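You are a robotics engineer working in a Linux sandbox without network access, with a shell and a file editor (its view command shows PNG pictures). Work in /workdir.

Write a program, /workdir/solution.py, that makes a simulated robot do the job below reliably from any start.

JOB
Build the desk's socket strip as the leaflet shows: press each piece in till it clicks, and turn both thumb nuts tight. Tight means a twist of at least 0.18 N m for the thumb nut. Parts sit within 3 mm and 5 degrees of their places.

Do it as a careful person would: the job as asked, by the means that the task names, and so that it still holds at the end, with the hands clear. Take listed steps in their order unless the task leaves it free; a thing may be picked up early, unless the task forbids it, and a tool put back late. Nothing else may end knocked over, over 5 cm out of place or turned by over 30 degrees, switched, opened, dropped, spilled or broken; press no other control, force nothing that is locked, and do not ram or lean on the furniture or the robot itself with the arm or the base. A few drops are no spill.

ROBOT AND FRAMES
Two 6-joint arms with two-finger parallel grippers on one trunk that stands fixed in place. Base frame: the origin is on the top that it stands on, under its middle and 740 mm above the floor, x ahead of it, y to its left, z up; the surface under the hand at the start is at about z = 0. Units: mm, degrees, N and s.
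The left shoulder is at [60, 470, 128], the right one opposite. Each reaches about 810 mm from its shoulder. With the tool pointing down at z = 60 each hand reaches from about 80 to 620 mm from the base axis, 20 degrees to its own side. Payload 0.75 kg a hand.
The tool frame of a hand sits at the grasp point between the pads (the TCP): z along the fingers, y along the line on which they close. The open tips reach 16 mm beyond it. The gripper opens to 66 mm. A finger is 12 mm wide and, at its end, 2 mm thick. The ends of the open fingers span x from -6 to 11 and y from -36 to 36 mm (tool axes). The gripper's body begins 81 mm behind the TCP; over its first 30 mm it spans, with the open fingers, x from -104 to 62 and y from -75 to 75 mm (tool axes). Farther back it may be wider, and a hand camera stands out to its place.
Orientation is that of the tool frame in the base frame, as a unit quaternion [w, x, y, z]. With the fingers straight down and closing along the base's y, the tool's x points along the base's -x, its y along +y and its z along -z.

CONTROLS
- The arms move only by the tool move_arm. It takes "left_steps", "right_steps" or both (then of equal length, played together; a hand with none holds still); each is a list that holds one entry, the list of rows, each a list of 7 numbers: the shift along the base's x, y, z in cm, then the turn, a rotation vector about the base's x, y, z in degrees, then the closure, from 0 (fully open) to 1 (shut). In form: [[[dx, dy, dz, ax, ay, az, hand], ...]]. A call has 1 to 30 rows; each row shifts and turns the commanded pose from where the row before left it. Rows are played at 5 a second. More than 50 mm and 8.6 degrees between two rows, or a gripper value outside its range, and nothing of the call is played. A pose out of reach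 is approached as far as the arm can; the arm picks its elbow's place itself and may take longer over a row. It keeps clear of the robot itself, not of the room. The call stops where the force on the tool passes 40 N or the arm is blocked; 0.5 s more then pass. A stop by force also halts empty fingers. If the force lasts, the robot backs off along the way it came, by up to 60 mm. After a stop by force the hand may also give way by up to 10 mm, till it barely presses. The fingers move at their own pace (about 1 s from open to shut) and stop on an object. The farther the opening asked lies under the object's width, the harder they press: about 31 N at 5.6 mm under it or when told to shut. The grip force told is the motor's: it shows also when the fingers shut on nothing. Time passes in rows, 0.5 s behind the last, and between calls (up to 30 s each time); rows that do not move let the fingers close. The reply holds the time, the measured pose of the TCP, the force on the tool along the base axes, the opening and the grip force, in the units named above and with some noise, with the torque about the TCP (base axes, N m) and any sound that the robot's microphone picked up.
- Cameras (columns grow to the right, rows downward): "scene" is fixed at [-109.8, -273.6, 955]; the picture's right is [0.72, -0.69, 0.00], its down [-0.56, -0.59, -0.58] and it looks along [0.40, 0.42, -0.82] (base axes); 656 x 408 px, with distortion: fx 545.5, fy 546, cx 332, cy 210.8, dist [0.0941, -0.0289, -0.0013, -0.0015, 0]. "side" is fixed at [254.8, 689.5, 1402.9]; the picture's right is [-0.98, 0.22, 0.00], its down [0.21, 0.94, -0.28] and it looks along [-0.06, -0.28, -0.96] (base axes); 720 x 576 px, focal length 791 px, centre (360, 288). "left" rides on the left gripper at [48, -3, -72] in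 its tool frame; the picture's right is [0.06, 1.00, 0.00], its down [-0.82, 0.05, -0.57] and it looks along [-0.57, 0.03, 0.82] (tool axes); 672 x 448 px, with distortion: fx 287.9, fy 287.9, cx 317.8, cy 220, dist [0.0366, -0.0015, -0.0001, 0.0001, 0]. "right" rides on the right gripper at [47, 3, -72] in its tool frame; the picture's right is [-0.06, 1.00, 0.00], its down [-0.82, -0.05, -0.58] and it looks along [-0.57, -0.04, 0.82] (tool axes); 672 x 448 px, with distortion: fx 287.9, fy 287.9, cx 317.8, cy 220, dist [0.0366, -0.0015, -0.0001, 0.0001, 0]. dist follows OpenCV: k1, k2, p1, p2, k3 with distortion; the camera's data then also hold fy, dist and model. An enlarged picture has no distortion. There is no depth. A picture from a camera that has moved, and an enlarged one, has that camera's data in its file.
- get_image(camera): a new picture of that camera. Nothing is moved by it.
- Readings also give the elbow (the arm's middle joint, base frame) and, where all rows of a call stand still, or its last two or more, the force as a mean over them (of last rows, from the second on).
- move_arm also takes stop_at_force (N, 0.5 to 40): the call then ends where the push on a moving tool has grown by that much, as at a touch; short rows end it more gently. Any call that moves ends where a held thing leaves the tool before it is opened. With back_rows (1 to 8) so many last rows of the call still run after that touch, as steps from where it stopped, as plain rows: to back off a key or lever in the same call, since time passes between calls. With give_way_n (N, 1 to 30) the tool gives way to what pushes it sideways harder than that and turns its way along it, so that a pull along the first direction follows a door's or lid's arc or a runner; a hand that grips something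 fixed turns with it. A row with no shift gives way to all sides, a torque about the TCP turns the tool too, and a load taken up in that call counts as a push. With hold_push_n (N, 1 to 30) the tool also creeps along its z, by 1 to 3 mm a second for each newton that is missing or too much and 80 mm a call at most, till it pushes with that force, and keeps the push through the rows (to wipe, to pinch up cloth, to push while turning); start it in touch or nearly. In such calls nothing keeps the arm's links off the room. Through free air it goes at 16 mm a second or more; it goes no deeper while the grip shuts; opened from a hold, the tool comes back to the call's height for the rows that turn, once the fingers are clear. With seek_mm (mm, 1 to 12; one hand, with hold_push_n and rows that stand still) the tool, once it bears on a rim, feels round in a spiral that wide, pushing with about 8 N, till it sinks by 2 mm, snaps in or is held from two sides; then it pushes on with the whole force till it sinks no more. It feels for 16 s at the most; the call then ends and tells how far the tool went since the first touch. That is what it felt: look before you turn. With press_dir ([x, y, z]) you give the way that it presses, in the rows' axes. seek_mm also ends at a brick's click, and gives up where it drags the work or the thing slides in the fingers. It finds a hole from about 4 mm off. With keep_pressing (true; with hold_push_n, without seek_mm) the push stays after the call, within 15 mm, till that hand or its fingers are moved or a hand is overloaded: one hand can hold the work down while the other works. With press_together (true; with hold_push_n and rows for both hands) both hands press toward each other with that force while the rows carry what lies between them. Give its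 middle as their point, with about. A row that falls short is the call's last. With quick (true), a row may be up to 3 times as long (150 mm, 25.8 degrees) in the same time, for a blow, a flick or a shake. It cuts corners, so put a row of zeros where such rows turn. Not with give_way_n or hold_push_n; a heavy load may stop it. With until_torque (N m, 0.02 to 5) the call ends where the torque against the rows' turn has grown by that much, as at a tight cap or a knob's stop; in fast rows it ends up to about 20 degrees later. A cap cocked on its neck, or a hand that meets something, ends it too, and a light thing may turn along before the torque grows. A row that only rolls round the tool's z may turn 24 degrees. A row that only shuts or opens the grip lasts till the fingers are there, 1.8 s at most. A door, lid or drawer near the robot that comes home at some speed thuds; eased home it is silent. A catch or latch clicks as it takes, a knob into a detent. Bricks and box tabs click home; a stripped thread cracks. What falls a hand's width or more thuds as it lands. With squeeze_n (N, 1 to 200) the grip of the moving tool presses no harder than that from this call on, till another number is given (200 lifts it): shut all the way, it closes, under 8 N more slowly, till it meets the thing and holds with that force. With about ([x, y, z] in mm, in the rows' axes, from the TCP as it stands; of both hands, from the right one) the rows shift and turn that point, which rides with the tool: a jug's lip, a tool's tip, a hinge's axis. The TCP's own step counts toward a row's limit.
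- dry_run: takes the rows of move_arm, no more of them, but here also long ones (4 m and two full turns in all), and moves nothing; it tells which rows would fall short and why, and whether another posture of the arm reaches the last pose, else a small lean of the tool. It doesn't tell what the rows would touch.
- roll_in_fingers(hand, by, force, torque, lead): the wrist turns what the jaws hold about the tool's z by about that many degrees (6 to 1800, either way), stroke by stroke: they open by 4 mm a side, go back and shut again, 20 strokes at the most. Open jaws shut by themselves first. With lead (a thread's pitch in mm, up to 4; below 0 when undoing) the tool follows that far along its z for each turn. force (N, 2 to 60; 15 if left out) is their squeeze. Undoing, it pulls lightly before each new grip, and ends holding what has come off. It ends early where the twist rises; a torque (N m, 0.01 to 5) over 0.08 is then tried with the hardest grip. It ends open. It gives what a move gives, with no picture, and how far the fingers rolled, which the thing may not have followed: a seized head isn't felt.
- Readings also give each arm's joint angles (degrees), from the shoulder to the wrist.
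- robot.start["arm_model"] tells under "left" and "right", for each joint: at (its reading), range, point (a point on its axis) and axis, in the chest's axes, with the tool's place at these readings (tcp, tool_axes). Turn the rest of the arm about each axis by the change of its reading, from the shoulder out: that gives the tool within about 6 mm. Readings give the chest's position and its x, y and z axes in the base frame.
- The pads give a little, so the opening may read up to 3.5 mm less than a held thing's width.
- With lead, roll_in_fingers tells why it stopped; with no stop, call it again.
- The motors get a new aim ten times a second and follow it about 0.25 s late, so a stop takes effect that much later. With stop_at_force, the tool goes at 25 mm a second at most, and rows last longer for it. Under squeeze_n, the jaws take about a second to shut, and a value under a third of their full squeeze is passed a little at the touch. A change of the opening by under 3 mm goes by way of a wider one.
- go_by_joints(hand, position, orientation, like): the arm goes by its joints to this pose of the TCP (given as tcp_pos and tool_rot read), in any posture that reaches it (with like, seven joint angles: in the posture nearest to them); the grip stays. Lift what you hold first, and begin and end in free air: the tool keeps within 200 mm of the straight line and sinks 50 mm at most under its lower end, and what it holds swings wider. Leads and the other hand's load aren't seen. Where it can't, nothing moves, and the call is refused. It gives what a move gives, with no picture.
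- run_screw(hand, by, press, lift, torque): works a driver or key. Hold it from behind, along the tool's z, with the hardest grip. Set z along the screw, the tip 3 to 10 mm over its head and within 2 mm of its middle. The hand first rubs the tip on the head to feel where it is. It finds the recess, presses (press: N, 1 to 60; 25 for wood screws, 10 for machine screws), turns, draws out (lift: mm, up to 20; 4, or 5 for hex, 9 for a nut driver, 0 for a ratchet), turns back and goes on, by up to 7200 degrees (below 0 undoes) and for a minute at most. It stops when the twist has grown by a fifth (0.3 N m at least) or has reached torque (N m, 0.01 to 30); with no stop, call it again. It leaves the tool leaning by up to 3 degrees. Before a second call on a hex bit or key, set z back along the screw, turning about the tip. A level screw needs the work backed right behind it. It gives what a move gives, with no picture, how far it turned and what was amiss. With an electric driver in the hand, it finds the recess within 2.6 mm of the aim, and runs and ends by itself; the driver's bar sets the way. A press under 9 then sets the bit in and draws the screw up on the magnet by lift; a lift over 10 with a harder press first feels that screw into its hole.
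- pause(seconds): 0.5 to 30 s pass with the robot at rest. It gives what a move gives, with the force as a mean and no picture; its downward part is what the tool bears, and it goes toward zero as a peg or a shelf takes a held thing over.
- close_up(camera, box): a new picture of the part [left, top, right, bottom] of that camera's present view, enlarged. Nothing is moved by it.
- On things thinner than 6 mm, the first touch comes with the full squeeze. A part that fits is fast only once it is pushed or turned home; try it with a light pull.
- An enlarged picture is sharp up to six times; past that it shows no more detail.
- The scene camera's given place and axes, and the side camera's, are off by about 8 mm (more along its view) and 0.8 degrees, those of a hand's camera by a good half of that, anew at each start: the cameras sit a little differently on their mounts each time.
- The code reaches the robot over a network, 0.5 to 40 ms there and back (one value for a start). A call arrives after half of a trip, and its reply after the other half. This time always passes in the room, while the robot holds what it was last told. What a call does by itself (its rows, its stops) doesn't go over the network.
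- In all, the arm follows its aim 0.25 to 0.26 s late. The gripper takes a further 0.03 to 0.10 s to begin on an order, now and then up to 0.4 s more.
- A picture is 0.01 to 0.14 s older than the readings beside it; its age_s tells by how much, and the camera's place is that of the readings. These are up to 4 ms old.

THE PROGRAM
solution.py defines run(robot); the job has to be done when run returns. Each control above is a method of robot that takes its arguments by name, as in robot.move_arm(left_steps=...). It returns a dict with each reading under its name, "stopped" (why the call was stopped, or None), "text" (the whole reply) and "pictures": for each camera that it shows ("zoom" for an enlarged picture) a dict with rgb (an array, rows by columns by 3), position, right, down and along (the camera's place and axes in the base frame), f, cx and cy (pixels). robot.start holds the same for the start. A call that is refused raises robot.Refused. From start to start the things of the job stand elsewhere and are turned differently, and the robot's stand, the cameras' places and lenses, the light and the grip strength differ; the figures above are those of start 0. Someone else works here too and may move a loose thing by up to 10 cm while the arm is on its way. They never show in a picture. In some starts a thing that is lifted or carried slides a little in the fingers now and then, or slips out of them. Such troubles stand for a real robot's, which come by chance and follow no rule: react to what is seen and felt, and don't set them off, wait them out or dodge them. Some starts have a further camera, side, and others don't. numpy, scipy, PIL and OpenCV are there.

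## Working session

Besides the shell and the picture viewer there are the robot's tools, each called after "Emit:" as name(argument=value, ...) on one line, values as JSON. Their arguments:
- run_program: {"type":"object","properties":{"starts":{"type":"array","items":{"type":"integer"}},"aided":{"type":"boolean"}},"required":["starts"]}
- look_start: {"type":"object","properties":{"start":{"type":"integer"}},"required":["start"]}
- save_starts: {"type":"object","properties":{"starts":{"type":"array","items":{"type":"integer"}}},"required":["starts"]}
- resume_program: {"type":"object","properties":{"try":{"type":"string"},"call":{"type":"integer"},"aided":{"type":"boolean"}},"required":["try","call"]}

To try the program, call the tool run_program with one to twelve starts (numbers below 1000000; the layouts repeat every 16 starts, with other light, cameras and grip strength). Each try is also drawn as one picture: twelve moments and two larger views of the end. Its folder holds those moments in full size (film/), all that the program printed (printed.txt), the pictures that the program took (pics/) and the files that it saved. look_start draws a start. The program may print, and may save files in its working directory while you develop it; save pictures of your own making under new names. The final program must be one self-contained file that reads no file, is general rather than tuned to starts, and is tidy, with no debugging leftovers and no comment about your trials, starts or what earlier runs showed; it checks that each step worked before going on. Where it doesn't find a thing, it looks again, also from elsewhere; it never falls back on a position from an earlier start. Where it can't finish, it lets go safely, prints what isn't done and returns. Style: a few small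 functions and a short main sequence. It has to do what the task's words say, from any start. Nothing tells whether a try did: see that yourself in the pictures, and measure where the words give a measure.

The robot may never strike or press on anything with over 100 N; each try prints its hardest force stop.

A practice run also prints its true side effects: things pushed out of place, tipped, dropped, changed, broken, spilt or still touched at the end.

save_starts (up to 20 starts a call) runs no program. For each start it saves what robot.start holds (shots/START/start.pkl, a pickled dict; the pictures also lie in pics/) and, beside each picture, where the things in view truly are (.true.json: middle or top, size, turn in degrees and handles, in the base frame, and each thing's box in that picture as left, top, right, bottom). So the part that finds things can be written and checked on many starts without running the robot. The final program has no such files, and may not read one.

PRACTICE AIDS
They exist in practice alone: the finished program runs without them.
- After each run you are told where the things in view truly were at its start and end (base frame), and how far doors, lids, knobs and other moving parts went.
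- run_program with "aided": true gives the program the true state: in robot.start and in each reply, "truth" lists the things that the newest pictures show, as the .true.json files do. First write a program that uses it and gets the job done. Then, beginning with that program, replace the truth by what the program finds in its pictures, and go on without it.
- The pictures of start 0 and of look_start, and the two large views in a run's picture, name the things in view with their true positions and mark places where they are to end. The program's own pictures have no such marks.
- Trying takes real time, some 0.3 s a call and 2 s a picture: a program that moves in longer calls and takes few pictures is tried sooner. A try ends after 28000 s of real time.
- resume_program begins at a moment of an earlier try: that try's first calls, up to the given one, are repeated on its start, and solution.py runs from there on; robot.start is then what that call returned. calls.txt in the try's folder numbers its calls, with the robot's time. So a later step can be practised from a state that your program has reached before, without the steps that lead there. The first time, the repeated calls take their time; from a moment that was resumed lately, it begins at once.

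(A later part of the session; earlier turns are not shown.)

```bash
cd /workdir; wc -l src/*; cat src/a_geo* src/b_parts*
```

```text
  167 src/a_geo.py
  181 src/b_parts.py
  195 src/c_vis.py
  157 src/d_arm.py
  201 src/e_scene.py
  105 src/f_plan.py
   66 src/g_look.py
   88 src/h_grasp.py
  259 src/i_work.py
 1419 total
"""Builds the desk's socket strip with two arms and their hand cameras.

Lengths are in mm and angles in degrees. A pose is a 4x4 matrix; a step between two poses is
six numbers, a shift and a rotation vector, both along the axes that the poses are given in.
"""
from functools import lru_cache

import cv2
import numpy as np
from numpy.linalg import inv, norm
from scipy.spatial import ConvexHull
from scipy.spatial.transform import Rotation

UP = np.array([0.0, 0.0, 1.0])


# ---------------------------------------------------------------- geometry

def pose(rotation=np.eye(3), place=(0, 0, 0)):
    result = np.zeros(np.broadcast_shapes(np.shape(rotation)[:-2], np.shape(place)[:-1]) + (4, 4))
    result[..., :3, :3], result[..., :3, 3], result[..., 3, 3] = rotation, place, 1
    return result


def shift(x=0, y=0, z=0):
    return pose(place=(x, y, z))


def turn(axis, angle):
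    """The rotation about "x", "y" or "z"; an array of angles gives an array of poses."""
    i, j = {"x": (1, 2), "y": (2, 0), "z": (0, 1)}[axis]
    result = np.zeros(np.shape(angle) + (4, 4)) + np.eye(4)
    result[..., i, i] = result[..., j, j] = np.cos(np.radians(angle))
    result[..., j, i] = np.sin(np.radians(angle))
    result[..., i, j] = -result[..., j, i]
    return result


def nudge(start, step):
    rotation = cv2.Rodrigues(np.radians(np.array(step[3:], float)))[0]
    return pose(rotation @ start[:3, :3], start[:3, 3] + step[:3])


def step_to(goal, start):
    rotation = Rotation.from_matrix(goal[:3, :3] @ start[:3, :3].T)
    return np.r_[goal[:3, 3] - start[:3, 3], rotation.as_rotvec(degrees=True)]


def apply(frame, points):
    return np.asarray(points, float) @ np.swapaxes(frame[..., :3, :3], -1, -2) + frame[..., None, :3, 3]


def unit(vector):
    return vector / (norm(vector, axis=-1, keepdims=True) + 1e-12)


def tilt(frame):
    """How far the frame's z leans from the vertical."""
    return np.degrees(np.arccos(np.clip(frame[..., 2, 2], -1, 1)))


def spread(*deviations):
    return np.diag(np.square(deviations, dtype=float))


def rect(length, width, x=0, y=0):
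    return np.array([[-1, -1], [1, -1], [1, 1], [-1, 1]]) * [length / 2, width / 2] + [x, y]


def ring(diameter, x=0, y=0, corners=12):
    angles = np.arange(corners) * 2 * np.pi / corners
    radius = diameter / (1 + np.cos(np.pi / corners))
    return np.c_[np.cos(angles), np.sin(angles)] * radius + [x, y]


def level(outline, z):
    return np.c_[outline, np.full(len(outline), z)]


def between(start, end, spacing):
    count = max(1, round(norm(np.subtract(end, start)) / spacing))
    return start + np.outer((np.arange(count) + 0.5) / count, np.subtract(end, start))


class Shape:
    """Convex solids, with sample points on their edges and their coloured skin.

    A row of `edges` is a point, the edge's direction, the normals of the faces that meet there,
    and a radius: a rounded edge (radius over 0) shows only where it is part of the outline.
    """

    def __init__(self, spacing=3.0, repeats=0):
        self.spacing, self.repeats = spacing, repeats  # a pattern may repeat along x
        self.pieces, self.planes = [], np.zeros((0, 6, 4))
        self.edges, self.skin = np.zeros((0, 13)), np.zeros((0, 4))

    def line(self, start, end, faces=(UP, UP), radius=0):
        points = between(start, end, self.spacing)
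        rest = np.r_[unit(np.subtract(end, start)), faces[0], faces[1], radius]
        self.edges = np.r_[self.edges, np.c_[points, np.tile(rest, (len(points), 1))]]
        return self

    def mark(self, outline, z, facing=UP):
        corners = level(outline, z)
        for start, end in zip(corners, np.roll(corners, -1, 0)):
            self.line(start, end, (facing, facing))
        return self

    def solid(self, corners, margin=0):
        planes = np.unique(ConvexHull(corners).equations.round(4), axis=0) - [0, 0, 0, margin]
        return self._join(planes[None], [corners])

    def block(self, outline, low, high, margin=0):
        return self.solid(np.r_[level(outline, low), level(outline, high)], margin)

    def paint(self, points, colour):
        self.skin = np.r_[self.skin, np.c_[points, np.full(len(points), list(COLOURS).index(colour))]]
        return self

    def rim(self, outline, low, high, colour=None, radius=0):
        """The edges and side skin of a prism, grown by `radius` all round."""
        lows, highs = level(outline, low), level(outline, high)
        normals = unit(np.cross(np.roll(lows, -1, 0) - lows, UP))
        for i, normal in enumerate(normals):
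            j = (i + 1) % len(outline)
            self.line(highs[i], highs[j], (normal, UP), radius).line(lows[i], lows[j], (normal, -UP), radius)
            self.line(lows[j], highs[j], (normal, normals[j]), radius or 0.01 * (len(outline) > 4))
            for point in between(lows[i], lows[j], 3 * self.spacing) if colour else ():
                self.paint(between(point, point + UP * (high - low), 3 * self.spacing) + normal * radius, colour)
        return self

    def prism(self, outline, low, high, colour=None, radius=0):
        self.block(outline, low, high, 0.7 * radius).rim(outline, low, high, colour, radius)
        for share in (0.45, 0.8) if colour else ():
            inner = outline.mean(0) + share * (outline - outline.mean(0))
            for start, end in zip(inner, np.roll(inner, -1, 0)):
                points = between(start, end, 3 * self.spacing)
                self.paint(np.r_[level(points, high + radius), level(points, low - radius)], colour)
        return self

    def add(self, other, at=np.eye(4)):
        directions = (other.edges[:, 3:12].reshape(-1, 3) @ at[:3, :3].T).reshape(-1, 9)
        self.edges = np.r_[self.edges, np.c_[apply(at, other.edges[:, :3]), directions, other.edges[:, 12]]]
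        self.skin = np.r_[self.skin, np.c_[apply(at, other.skin[:, :3]), other.skin[:, 3]]]
        return self._join(other.planes @ inv(at), [apply(at, piece) for piece in other.pieces])

    def _join(self, planes, pieces):
        faces = max(planes.shape[1], self.planes.shape[1])
        padded = [np.pad(p, ((0, 0), (0, faces - p.shape[1]), (0, 0)), "edge") for p in (self.planes, planes)]
        self.planes, self.pieces = np.concatenate(padded), self.pieces + pieces
        self.corners = np.concatenate(self.pieces)
        self.radius = norm(self.corners, axis=1).max()
        return self

    def heights(self, points):
        """How far the points lie outside each face, as an array of faces by solids by points."""
        planes = np.swapaxes(self.planes, 0, 1).astype(np.float32)
        return planes[..., :3] @ points.astype(np.float32).T + planes[..., 3:]

    def distance(self, points):
        return self.heights(points).max(0).min(0)

    def hides(self, points, eye):
        near, far = self.heights(points) + 0.2, self.heights(eye[None]) + 0.2
        crossing = near / np.where(near == far, 1e-6, near - far)
        enter, leave = np.where(near > far, crossing, 0).max(0), np.where(near > far, 1, crossing).min(0)
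        return (np.maximum(enter, 0) < np.minimum(leave, 1)).any(0)


# ---------------------------------------------------------------- what things look like

# Ranges of brightness, red against green and yellow against blue, as logs relative to the table.
COLOURS = {
    "black": ((-1.9, -0.55), (-0.10, 0.04), (-0.24, 0.03)),
    "slate": ((-1.7, -0.45), (-0.12, 0.00), (-0.28, -0.04)),
    "grey": ((-1.0, -0.05), (-0.10, -0.01), (-0.22, -0.05)),
    "white": ((-0.45, 0.6), (-0.07, -0.01), (-0.16, -0.05)),
    "red": ((-1.4, -0.2), (0.45, 1.30), (0.20, 0.62)),
    "green": ((-1.4, -0.2), (-1.00, -0.25), (-0.05, 0.25)),
    "blue": ((-1.5, -0.2), (-0.90, -0.13), (-1.40, -0.40)),
    "yellow": ((-1.3, 0.1), (0.05, 0.26), (0.48, 1.90)),
    "orange": ((-1.1, 0.0), (0.34, 1.00), (0.42, 1.40)),
    "wood": ((-0.8, 0.2), (0.14, 0.40), (0.25, 0.65)),
}
PITCH, STUD = 49, 168
TWIST = 0.26  # N m asked for when a nut is tightened
PAD = np.array([4.0, 0.0, 11.0])  # the middle of the pads in the tool frame


def module(colour, *marks):
    shape = Shape(2.5).prism(rect(45, 45), -17, 17, colour)
    for outline in marks:
        shape.mark(outline, 17)
    return shape


def charger(colour, height):
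    top = height / 2
    shape = Shape(2).prism(rect(32, 19), 21.5 - top, top - 2.5, colour, 2.5).mark(rect(12, 5), top)
    for x in (-9.5, 9.5):
        shape.prism(rect(0.4, 0.4, x), 2 - top, 19 - top, radius=1.8)
    return shape


def trough_shape():
    shape = Shape(4, PITCH).prism(rect(370, 58), -10, 10, "slate").block(rect(340, 36), -14, -10)
    for pocket in range(6):
        shape.mark(rect(47, 47, (pocket - 2.5) * PITCH), 10)
    for x in (-STUD, STUD):
        shape.prism(rect(0.4, 0.4, x), 10, 36, radius=2.3)
    return shape


def frame_shape():
    shape = Shape(4).rim(rect(370, 58), -8, 8, "white")
    for side in (-1, 1):
        shape.block(rect(39, 58, side * 165.5), -8, 8).block(rect(292, 5.75, 0, side * 26.125), -8, 8)
        shape.mark(rect(292, 46.5), 8 * side, UP * side).mark(ring(7.5, side * STUD), 8)
        shape.paint(level(ring(26, side * 165), 8), "white")
        shape.paint(between([-146, side * 26, 8], [146, side * 26, 8], 12), "white")
    return shape


def block_shape():
    return Shape(4).prism(rect(210, 40), -12, 12, "wood")


@lru_cache(None)
def fingers(gap):
    """The two fingers in the tool frame."""
    shape = Shape(2)
    for side in (-1, 1):
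        def section(back):
            width = [-0.7 - 0.44 * back, 9.3 + 0.2 * back]
            depth = [gap / 2 + 0.14 * back, gap / 2 + 1.5 + 0.44 * back]
            return np.array([[x, side * y, 16 - back] for x in width for y in depth])

        tip, root = section(0), section(55)
        shape.solid(np.r_[tip, root, root - 25 * UP])
        facing = [np.array([1, 0, -1])] * 2
        shape.line(tip[0], tip[2], facing).line(tip[2], tip[3], facing)
        shape.line(tip[0], root[0], facing).line(tip[3], section(35)[3], facing)
    return shape


@lru_cache(None)
def hand_balls(gap):
    """Balls (x, y, z, radius) in the tool frame that cover the gripper: the body's first, then the fingers'."""
    balls = [(0, y, -100, 26) for y in range(-54, 55, 18)] + [(0, 0, z, 34) for z in (-135, -165, -200)]
    balls += [(52, 0, -84, 17), (40, 0, -108, 20), (-50, 0, -120, 26), (-86, -8, -118, 30), (-86, 8, -118, 30)]
    for back in (0, 3, 7, 12, 18, 25, 34, 44, 55, 68):
        wide = min(back, 55)
        for x in np.linspace(-0.7 - 0.44 * wide, 9.3 + 0.2 * wide, 4 + back // 16):
            for y in (gap / 2 + 0.14 * wide, gap / 2 + 1.5 + 0.44 * wide):
                balls += [(x, y, 16 - back, 0.04 * back), (x, -y, 16 - back, 0.04 * back)]
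    return np.array(balls)


def furniture_shape():
    """Room to keep out of, from the middle of the wooden block: the leaflets, the spray kit, the wall."""
    shape = Shape().block(rect(248, 56, -10, -210), -12, -2).block(rect(256, 42, -25, -208), -12, 56)
    shape.block(rect(290, 440, -35, -482), -12, 130)
    for right, left in ((38, 462), (-850, -425)):
        shape.solid(np.array([[x, y, z] for y in (right, left) for x, z in ((153, -12), (328, 258), (345, -12))]))
    return shape.block(rect(100, 2000, 490), -12, 900)


def unknown_room():
    """Where anything may stand, as long as the table has not been looked at."""
    shape = Shape().block(rect(800, 1400, 350), 0, 150)
    return shape.solid(np.array([[x, y, z] for y in (-900, 700) for x, z in ((450, 0), (640, 290), (900, 290), (900, 0))]))


def robot_shape():
    shape = Shape().block(ring(104), 0, 32).block(ring(68), 0, 90)
    shape.solid(np.r_[level(ring(46), 85), level(ring(46, -150), 585)])
    for y in (-470, 470):
        shape.block(ring(200, 60, y), 0, 24).block(ring(130, 60, y), 0, 175)
    return shape


class Thing:
    """Something on the table. Its frame lies in its middle, with x along the trough once it is fitted."""

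    def __init__(self, name, shape, colour, turns=2):
        self.name, self.shape, self.colour, self.long = name, shape, colour, shape.radius > 100
        self.turns = turns  # how many turns about z leave it as it is
        self.rests = [np.eye(4)]  # how it can lie on the table, the usual way first
        self.pose, self.missing, self.dropped, self.lights = None, True, False, []

    def lying(self, rest, x=0, y=0):
        return shift(x, y, -apply(rest, self.shape.corners)[:, 2].min()) @ rest

    def lookalikes(self):
        """The turns after which it looks much the same, beginning with none."""
        turns = [np.eye(4)] + [turn("z", 90)] * (self.turns == 2 and not self.long)
        return turns + [turn("x", 180) @ each for each in turns if self.dropped and not self.long]


class Part(Thing):
    """A piece to be fitted at one of `seats` in the trough's frame, which it meets `entry` mm higher up.

    It is gripped across one of `widths` (along its y, along its x) at one of the heights `holds`,
    the best first, and the tool may lean by `lean` degrees when it is pressed in.
    """

    def __init__(self, name, shape, colour, seats, entry, widths, holds, turns=2, lean=25, pad=PAD):
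        super().__init__(name, shape, colour, turns)
        self.seats, self.entry, self.lean, self.clicks = seats, entry, lean, name not in ("face frame", "thumb nut")
        self.seat, self.fitter, self.fitted = None, None, False  # where it has been put, and by which arm
        self.rests += [turn("x", 90), turn("x", 180)] + [turn("y", 90)] * (turns == 2)
        self.twins = turn("z", np.arange(turns) * 360 / turns)
        across = [(angle, widths[angle // 90 % len(widths)]) for angle in range(0, 360, 90 if turns <= 4 else 30)]
        grips = [(angle, width, rank, slant) for angle, width in across if width < 60
                 for rank in range(len(holds)) for slant in range(0, 360, 10)]
        self.grasps = np.array([shift(z=holds[rank]) @ turn("z", angle) @ turn("y", slant) @ pose(place=-pad)
                                for angle, _, rank, slant in grips])
        self.widths, self.ranks = np.array(grips, float)[:, 1:3].T


def job_parts():
    """The pieces in the leaflet's order."""
    def pocket(number, z, x=0):
        return shift((number - 2.5) * PITCH + x, 0, z)

    holes = ring(7.7, -9.5), ring(7.7, 9.5)
    modules = [("black switch", module("black").prism(rect(16, 28), 17, 21, "orange")),
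               ("grey fuse", module("grey", ring(13))),
               ("white socket", module("white", *holes)),
               ("red socket", module("red", *holes)),
               ("green charging", module("green", rect(15, 7, 0, -9.25), rect(15, 7, 0, 9.25))),
               ("blue network", module("blue", rect(17, 19, -11), rect(17, 19, 11)))]
    parts = [Part(name + " module", shape, name.split()[0], [pocket(number, 11)], 16, [45], (8, 2), 4 if "fuse" in name else 2)
             for number, (name, shape) in enumerate(modules)]
    parts.append(Part("face frame", frame_shape(), "white", [shift(z=18)], 28, [58, 370], (1,)))
    nut = Shape(2).prism(ring(25.4, corners=20), -6, 8, "black").block(ring(14), -8, -6).mark(ring(7), 8)
    studs = [shift(x, 0, 34) for x in (-STUD, STUD)]
    parts += [Part("thumb nut", nut, "black", studs, 12, [26], (0,), 12, 5, PAD * UP) for _ in studs]
    insert = Shape(1.5).prism(rect(15, 17), -15, 15, "yellow").mark(rect(9.3, 12.4), 15)
    ports = [pocket(5, 27, x) for x in (-11, 11)]
    parts += [Part("yellow network insert", insert, "yellow", ports, 16, [17, 15], (11,)) for _ in ports]
    carrier = Shape(1.5).prism(ring(15.6), 0, 15, "orange").prism(ring(10), -15, 0).mark(ring(2, corners=6), 15)
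    parts.append(Part("orange fuse carrier", carrier, "orange", [pocket(1, 28)], 15, [16], (9,), 12))
    for number, colour, height in ((2, "white", 56), (3, "black", 66)):
        parts.append(Part(colour + " charger", charger(colour, height), colour, [pocket(number, 9 + height / 2)],
                          19, [24, 37], (height / 2 - 11, 9), lean=60))
        parts[-1].rests = [turn("x", 90), turn("y", 90), turn("x", 180)]
    return parts
```

```bash
cd /workdir; cat src/c_vis* src/d_arm*
```

```text
# ---------------------------------------------------------------- fitting shapes to a picture

class View:
    """An undistorted picture, the camera's pose, and the (shape, pose) pairs that may hide things."""

    def __init__(self, picture, camera, blockers=()):
        self.camera, self.blockers = camera, blockers
        self.focal, self.centre = picture["f"], np.array([picture["cx"], picture["cy"]]) - 0.5
        self.size = np.array(picture["rgb"].shape[1::-1])
        logs = np.log(cv2.GaussianBlur(picture["rgb"].astype(np.float32), (0, 0), 0.7) + 8)
        self.tone = cv2.transform(logs, np.float32([[1 / 3, 1 / 3, 1 / 3], [1, -1, 0], [0.5, 0.5, -1]]))

    def project(self, points):
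        local = (points - self.camera[:3, 3]) @ self.camera[:3, :3]
        return local[..., :2] / np.maximum(local[..., 2:], 1) * self.focal + self.centre

    def pixel(self, points):
        """How many mm a pixel spans at these points."""
        return np.maximum((points - self.camera[:3, 3]) @ self.camera[:3, 2], 1) / self.focal

    def onto(self, points, z):
        """Where the rays through these points meet the level z, as x and y."""
        eye = self.camera[:3, 3]
        return eye[:2] + (points - eye)[:, :2] * (eye[2] - z) / np.maximum(eye[2] - points[:, 2:], 10)

    def read(self, pixels):
        pixels = np.atleast_2d(pixels[..., 0]).astype(np.float32), np.atleast_2d(pixels[..., 1]).astype(np.float32)
        return cv2.remap(self.tone, *pixels, cv2.INTER_LINEAR, borderMode=cv2.BORDER_REPLICATE)

    def sees(self, points):
        pixels, eye = self.project(points), self.camera[:3, 3]
        seen = ((pixels > 4) & (pixels < self.size - 5)).all(1)
        for shape, at in self.blockers:
            rays, middle = unit(points - eye), at[:3, 3] - eye
            near = seen & (middle @ middle - (rays @ middle) ** 2 < shape.radius ** 2)
            if near.any():
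                seen[near] = ~shape.hides(apply(inv(at), points[near]), apply(inv(at), eye)[0])
        return seen

    def motion(self, points, about):
        """How the points' pixels move with each number of a step of the thing at `about`."""
        slopes = (self.project(points) - self.centre) / self.focal
        axes = self.camera[:3, :3].T
        shifts = (axes[:2] - slopes[..., None] * axes[2]) / self.pixel(points)[:, None, None]
        return np.concatenate([shifts, np.radians(np.cross((points - about[:3, 3])[:, None], shifts))], 2)


def likeness(tone, colour):
    """From 0 to 1, how well tones relative to the table's suit a colour."""
    low, high = np.float32(COLOURS[colour]).T
    softness = np.float32([0.15, 0.012, 0.02]) + np.float32([0, 0.1, 0.1]) * np.minimum(abs(low), abs(high))
    outside = np.maximum(np.maximum(low - tone, tone - high), 0) / softness
    return np.exp(-0.5 * np.einsum("...i,...i", outside, outside))


def edges_seen(view, shape, at):
    """The visible edge points of a shape and their directions, both in its own frame, and their share."""
    eye = apply(inv(at), view.camera[:3, 3])[0]
    edges = shape.edges
    first, second = (((eye - edges[:, :3]) * edges[:, k:k + 3]).sum(1) > 0 for k in (6, 9))
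    edges = edges[np.where(edges[:, 12] > 0, first != second, first | second)]
    outward = unit(np.cross(edges[:, 3:6], eye - edges[:, :3]))
    outward *= np.sign((outward * (edges[:, 6:9] + edges[:, 9:12])).sum(1))[:, None]
    points = edges[:, :3] + outward * edges[:, 12:]
    seen = view.sees(apply(at, points))
    share = seen.mean()
    seen[seen] = ~shape.hides(points[seen], eye)
    return points[seen], edges[seen, 3:6], share


def skin_seen(view, shape, at):
    skin = shape.skin[view.sees(apply(at, shape.skin[:, :3]))]
    skin = skin[~shape.hides(skin[:, :3], apply(inv(at), view.camera[:3, 3])[0])]
    return view.project(apply(at, skin[:, :3])), skin[:, 3].astype(int)


def edge_normals(view, points, directions, at):
    pixels = view.project(apply(at, points))
    along = unit(view.project(apply(at, points + 0.1 * directions)) - pixels)
    return pixels, np.c_[-along[:, 1], along[:, 0]]


def edge_maps(tone):
    """For eight directions across an edge, how much each pixel stands out as lying on such an edge."""
    dx, dy = cv2.Sobel(tone, -1, 1, 0, scale=1 / 8), cv2.Sobel(tone, -1, 0, 1, scale=1 / 8)
    xx, xy, yy = (np.einsum("ijk,ijk->ij", a, b) for a, b in ((dx, dx), (dx, dy), (dy, dy)))
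    total = xx + yy + 1e-9
    strength = total / (total + 0.035 ** 2)
    maps = []
    for angle in np.arange(8) * np.pi / 8:
        c, s = np.float32([np.cos(angle), np.sin(angle)])
        edge = strength * ((c * c * xx + 2 * c * s * xy + s * s * yy) / total) ** 4
        maps.append(cv2.GaussianBlur(edge, (0, 0), 0.8) - 0.7 * cv2.GaussianBlur(edge, (0, 0), 3.5))
    return maps


def sweep(view, shape, guesses, doubt, cell):
    """Slides each guess across the picture. Gives (merit, guess, best place for it), best first."""
    drawn = [(at, *edges_seen(view, shape, at)[:2]) for at in guesses]
    drawn = [(at, points, *edge_normals(view, points, ways, at)) for at, points, ways in drawn if len(points) > 9]
    if not drawn:
        return []
    middle = apply(drawn[0][0], drawn[0][1].mean(0))
    scale = min(1.0, view.pixel(middle)[0] / cell)
    motion = view.motion(middle, drawn[0][0])[0]
    reach = int(np.clip(2.5 * scale * np.linalg.eigvalsh(motion @ doubt @ motion.T)[-1] ** 0.5, 3, 45))
    tone = cv2.resize(view.tone, None, fx=scale, fy=scale, interpolation=cv2.INTER_AREA)
    tone = cv2.copyMakeBorder(tone, *[reach + 8] * 4, cv2.BORDER_REPLICATE)
    covered = np.concatenate([item[2] for item in drawn]) * scale
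    corner, end = covered.min(0).astype(int), covered.max(0).astype(int) + 2 * reach + 17
    tone = tone[corner[1]:end[1], corner[0]:end[0]]
    used = np.unique(shape.skin[:, 3]).astype(int)
    maps = np.array(edge_maps(tone) + [likeness(tone, list(COLOURS)[index]) for index in used])
    windows = np.lib.stride_tricks.sliding_window_view(maps, (2 * reach + 1,) * 2, (1, 2))

    def total(pixels, layers, most):
        every = len(pixels) // most + 1
        spots = np.rint((pixels[::every] + 0.5) * scale + 7.5 - corner).astype(int)
        spots = spots.clip(0, np.array(windows.shape[2:0:-1]) - 1)
        return windows[layers[::every], spots[:, 1], spots[:, 0]].sum(0) / max(len(spots), 1)

    results = []
    for at, points, pixels, normals in drawn:
        merit = total(pixels, np.rint(np.arctan2(normals[:, 1], normals[:, 0]) * 8 / np.pi).astype(int) % 8, 250)
        spots, colours = skin_seen(view, shape, at)
        merit = merit * (len(points) / len(drawn[0][1])) ** 0.5 + 0.2 * total(spots, 8 + used.searchsorted(colours), 40)
        anchor, moved = points.mean(0), at
        aim = view.project(apply(at, anchor))[0] + (np.array(cv2.minMaxLoc(merit)[3]) - reach) / scale
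        for _ in range(2):
            motion = view.motion(apply(moved, anchor), moved)[0]
            miss = aim - view.project(apply(moved, anchor))[0]
            moved = nudge(moved, doubt @ motion.T @ np.linalg.solve(motion @ doubt @ motion.T, miss))
        results.append((merit.max(), at, moved))
    return sorted(results, key=lambda result: -result[0])


def crossings(view, pixels, normals, reach):
    """Sharp steps of tone across each edge point: how far off they lie, and how clear they are."""
    across = pixels[:, None] + np.arange(-reach - 5, reach + 6)[:, None] * normals[:, None]
    along = normals[:, None, ::-1] * [1.5, -1.5]
    profile = view.read(across) + view.read(across + along) + view.read(across - along)
    slope = norm(profile[:, 2:] - profile[:, :-2], axis=2) / 6
    before, peak, after = slope[:, 3:-5], slope[:, 4:-4], slope[:, 5:-3]
    sharp = np.maximum(peak - 0.8 * np.minimum(slope[:, :-8], slope[:, 8:]), 0)
    offsets = np.arange(-reach, reach + 1) + 0.5 * (before - after) / np.minimum(before - 2 * peak + after, -1e-9)
    return offsets, np.where((peak >= before) & (peak > after), sharp / (sharp + 0.015), 0) ** 2


class Fit:
    """A shape drawn onto the edges of a picture, starting at `start`, for a prior (guess, doubt)."""

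    def __init__(self, view, shape, guess, doubt, start, cell):
        self.guess, self.doubt, self.pose = guess, doubt, start
        self.score, self.colour, self.merit = 0, 0, -np.inf
        for coarseness in (1, 0.7, 0.45, 0.3, 0.15, 0, 0):
            if coarseness in (1, 0.3):
                points, directions, self.share = edges_seen(view, shape, self.pose)
            if len(points) < 10:
                return
            pixels, normals = edge_normals(view, points, directions, self.pose)
            pixel = view.pixel(apply(self.pose, points))
            width = np.maximum(0.8, np.maximum(0.2, 1.3 * coarseness * np.maximum(cell, pixel)) / pixel)
            offsets, clear = crossings(view, pixels, normals, min(30, int(2.5 * width.max()) + 1))
            motion = np.einsum("ni,nij->nj", normals, view.motion(apply(self.pose, points), self.pose))
            step, strain = np.zeros(6), inv(doubt) @ step_to(self.pose, guess)
            for _ in range(3):
                votes = clear * np.exp(-0.5 * ((offsets - (motion @ step)[:, None]) / width[:, None]) ** 2)
                pull = motion / ((votes.sum(1) + 0.1) * width ** 2 * (1 + len(points) / 100))[:, None]
                self.weight = pull.T @ (motion * votes.sum(1)[:, None])
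                step = np.linalg.solve(self.weight + inv(doubt), pull.T @ (votes * offsets).sum(1) - strain)
            self.pose = nudge(self.pose, step)
        spots, colours = skin_seen(view, shape, self.pose)
        tones = view.read(spots)[0] if len(spots) else np.zeros((1, 3))
        suits = [likeness(tones[colours == k], list(COLOURS)[k]) for k in set(colours)]
        self.colour, self.light = np.concatenate(suits).mean() if suits else 1, np.percentile(tones[:, 0], 80)
        self.score = np.minimum(1.4 * votes.max(1), 1).mean()
        step = step_to(self.pose, guess)
        self.merit = (self.score + 0.4 * self.colour - 0.65) * len(points) ** 0.5 - np.log1p(step @ inv(doubt) @ step / 10)


def locate(view, shape, guesses, doubt, tries=3):
    """The best fit of a shape near any of the guesses, or None if the view shows none of them."""
    cell = min(3.0, shape.radius / 22)
    starts = []
    for _, guess, moved in sweep(view, shape, guesses, doubt, cell):
        if len(starts) < tries and all(abs(apply(moved, shape.corners) - apply(other, shape.corners)).max() > 3 * cell
                                       for _, other in starts):
            starts.append((guess, moved))
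    fits = [Fit(view, shape, guess, doubt, moved, cell) for guess, moved in starts]
    best = max(fits, key=lambda fit: fit.merit, default=None)
    if best and shape.repeats and doubt[0, 0] + doubt[1, 1] > 100:
        fits += [Fit(view, shape, best.guess, doubt, best.pose @ shift(x), cell) for x in (-shape.repeats, shape.repeats)]
    return max(fits, key=lambda fit: fit.merit, default=None)


# ---------------------------------------------------------------- the arms

class Trouble(Exception):
    """A step did not go as planned."""


class Arm:
    """One arm. `joints` are as the motors tell them; tool poses are the true ones, as far as known."""

    LIMITS = np.array([[-150, -80, 10, -165, 16, -168], [150, 78, 138, 165, 120, 168]])
    # What the readings may be off by: per joint, per joint and load, and from posture to posture.
    DOUBT = spread(1.5, 1.5, 1.5, 3, 3, 2, 0.01, 1, 2, 2, 2, 0.01, 1.2, 1.2, 1.2, 0.5, 0.5, 0.3)

    def __init__(self, robot, side):
        self.robot, self.side = robot, side
        model = robot.start["arm_model"][side]
        points = np.array([model["point"][1], model["point"][3], model["point"][5], model["tcp"]])
        self.shoulder = points[0] + robot.start["chest position"]
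        self.links = norm(np.diff(points, axis=0), axis=1)
        self.errors, self.play = np.zeros(18), np.zeros(6)
        self.closure, self.held, self.grasp, self.width, self.pickup, self.misses = 0.0, None, None, 0, None, 0
        self.mount, self.table_tone, self.clicked = np.eye(4), None, False
        self.take(robot.start)
        self.last_look = self.joints
        self.lens = View(robot.start["pictures"][side], self.camera_in_tool(robot.start["pictures"][side]))
        self.mounted = self.find_mount()

    def chain(self, joints):
        """The frames of the six joints; the last one is the tool's."""
        frames = [pose(place=self.shoulder)]
        lengths = 0, 0, self.links[0], self.links[1], 0, self.links[2]
        for axis, length, angle in zip("zyyzyz", lengths, np.moveaxis(joints, -1, 0)):
            frames.append(frames[-1] @ shift(z=length) @ turn(axis, angle))
        return frames[1:]

    def solve(self, tool):
        """The joint angles for a tool pose, or for an array of them."""
        upper, fore, hand = self.links
        x, y, z = np.moveaxis(tool[..., :3, 3] - hand * tool[..., :3, 2] - self.shoulder, -1, 0)
        elbow = np.arccos(np.clip((x * x + y * y + z * z - upper ** 2 - fore ** 2) / (2 * upper * fore), -1, 1))
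        lean = np.arctan2(np.hypot(x, y), z) - np.arctan2(fore * np.sin(elbow), upper + fore * np.cos(elbow))
        base = np.arctan2(y, x)
        rest = turn("y", -np.degrees(lean + elbow)) @ turn("z", -np.degrees(base)) @ tool
        wrist = (np.arctan2(rest[..., 1, 2], rest[..., 0, 2]), np.radians(tilt(rest)),
                 np.arctan2(rest[..., 2, 1], -rest[..., 2, 0]))
        return np.degrees(np.stack([base, lean, elbow, *wrist], -1))

    def effects(self, joints):
        """How each of the errors moves the tool in this posture."""
        frames = np.array(self.chain(joints))
        axes, origins = frames[range(6), :3, [2, 1, 1, 2, 1, 2]], frames[:, :3, 3]
        moves = np.c_[np.radians(np.cross(axes, origins[5] - origins)), axes].T
        loads = np.cross(axes, apply(frames[5], [0, 0, -120]) - origins)[:, 2] / 300
        return np.c_[moves, moves * loads, np.eye(6)]

    def tool_at(self, joints):
        return nudge(self.chain(joints)[5], self.effects(joints) @ self.errors)

    def joints_for(self, tool):
        joints = self.solve(tool)
        for _ in range(3):
            joints = self.solve(nudge(tool, -self.effects(joints) @ self.errors))
        return joints

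    @property
    def tool(self):
        return self.tool_at(self.joints)

    def take(self, reply):
        """Takes in the readings of a reply."""
        w, x, y, z = reply[self.side + "_tool_rot"]
        self.reading = pose(Rotation.from_quat([x, y, z, w]).as_matrix(), reply[self.side + "_tcp_pos"])
        self.joints, self.gap = self.solve(self.reading), reply[self.side + "_finger_gap"]
        self.clicked = self.clicked or any(sound in str(reply.get("heard")) for sound in ("snap", "click"))
        if reply.get("stopped"):
            self.play = np.zeros(6)
        return reply

    def camera_in_tool(self, picture):
        axes = Rotation.from_matrix(np.c_[picture["right"], picture["down"], picture["along"]]).as_matrix()
        return self.mount @ inv(self.reading) @ pose(axes, picture["position"])

    def photograph(self, points=None):
        """A picture enlarged on these points of the tool frame, and the camera's pose in that frame."""
        corner, size = np.zeros(2), self.lens.size
        if points is not None:
            pixels = self.lens.project(points).clip(0, size)
            size = size * np.clip((np.ptp(pixels, axis=0) / size).max(), 0.2, 1)
            corner = ((pixels.min(0) + pixels.max(0) - size) / 2).clip(0, self.lens.size - size)
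        reply = self.robot.close_up(camera=self.side, box=[int(n) for n in (*corner, *(corner + size))])
        return reply["pictures"]["zoom"], self.camera_in_tool(reply["pictures"]["zoom"])

    def find_mount(self):
        """Works out from the open fingers in the picture where the camera really sits."""
        view = View(*self.photograph())
        guesses = [pose(place=view.camera[:3, 2] * depth) for depth in range(-15, 16, 3)]
        fit = locate(view, fingers(66), guesses, spread(6, 6, 6, 0.2, 0.2, 0.2))
        if fit and fit.score > 0.8:
            self.mount, self.lens.camera = inv(fit.pose), inv(fit.pose) @ self.lens.camera
        return bool(fit and fit.score > 0.8)

    def send(self, steps, **options):
        rows = [[*(step[:3] / 10).tolist(), *step[3:].tolist(), self.closure] for step in steps]
        return self.take(self.robot.move_arm(**{self.side + "_steps": [rows]}, **options))

    def aim(self, joints):
        """The pose to ask for, so that the joints come to rest at these angles despite their friction."""
        out = 0.0028 * norm(self.chain(joints)[4][:2, 3] - self.shoulder[:2])
        return self.chain(joints + self.play * [0.15, out, 0.28, 0.28, 0.2, 0.15] - [0, out, 0, 0, 0, 0])[5]

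    def follow(self, path, **options):
        """Moves through a list of postures, one a row. Raises Trouble if the arm is stopped."""
        steps, last, aim = [], self.joints, self.aim(self.joints)
        for joints in path:
            self.play = np.clip(self.play + (joints - last) / 0.02, -1, 1)
            last, before, aim = joints, aim, self.aim(joints)
            step = step_to(aim, before)
            pieces = int(max(norm(step[:3]) / 49, norm(step[3:]) / 8.5)) + 1
            steps += [step / pieces] * pieces
        steps.append(np.zeros(6))
        for first in range(0, len(steps), 30):
            reply = self.send(steps[first:first + 30], **options)
            if reply["stopped"]:
                raise Trouble(f"the {self.side} arm was stopped: {reply['stopped']}")
        if "out of reach" in reply["text"] and norm(step_to(self.chain(last)[5], self.reading)) > 6:
            raise Trouble(f"the {self.side} arm fell short")

    def glide(self, *goals, pace=12, **options):
        """Moves the tool in straight lines, `pace` mm a row."""
        path, start = [], self.tool
        for goal in goals:
            step = step_to(goal, start)
            count = int(max(norm(step[:3]) / pace, norm(step[3:]) / 5)) + 1
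            path += [self.joints_for(nudge(start, step * (k + 1) / count)) for k in range(count)]
            start = goal
        if (abs(np.diff([self.joints] + path, axis=0)) > 40).any():
            raise Trouble(f"the {self.side} wrist cannot follow")
        self.follow(path, **options)

    def grip(self, gap, wait=True):
        self.closure = float(np.clip(1 - gap / 66, 0, 1))
        if wait:
            self.send([np.zeros(6)] * 2)

    def press(self, force, **options):
        self.send([np.zeros(6)] * 10, hold_push_n=force, press_dir=[0, 0, -1], **options)

    def ease(self, tools):
        """How awkward tool poses are for this arm; infinite where it cannot take them."""
        joints = self.solve(tools) - self.errors[:6]
        margin = np.minimum(joints - self.LIMITS[0], self.LIMITS[1] - joints)
        body = hand_balls(66)[:15]
        lowest = (tools[..., 2, :3] @ body[:, :3].T + tools[..., 2, 3:] - body[:, 3]).min(-1)
        cost = 3 * np.exp(-abs(margin) / 10).sum(-1) + ((180 - tilt(tools)) / 25) ** 2 + 6 * np.exp(-abs(lowest) / 8)
        return np.where((margin.min(-1) > 0) & (lowest > 4), cost, np.inf)
```

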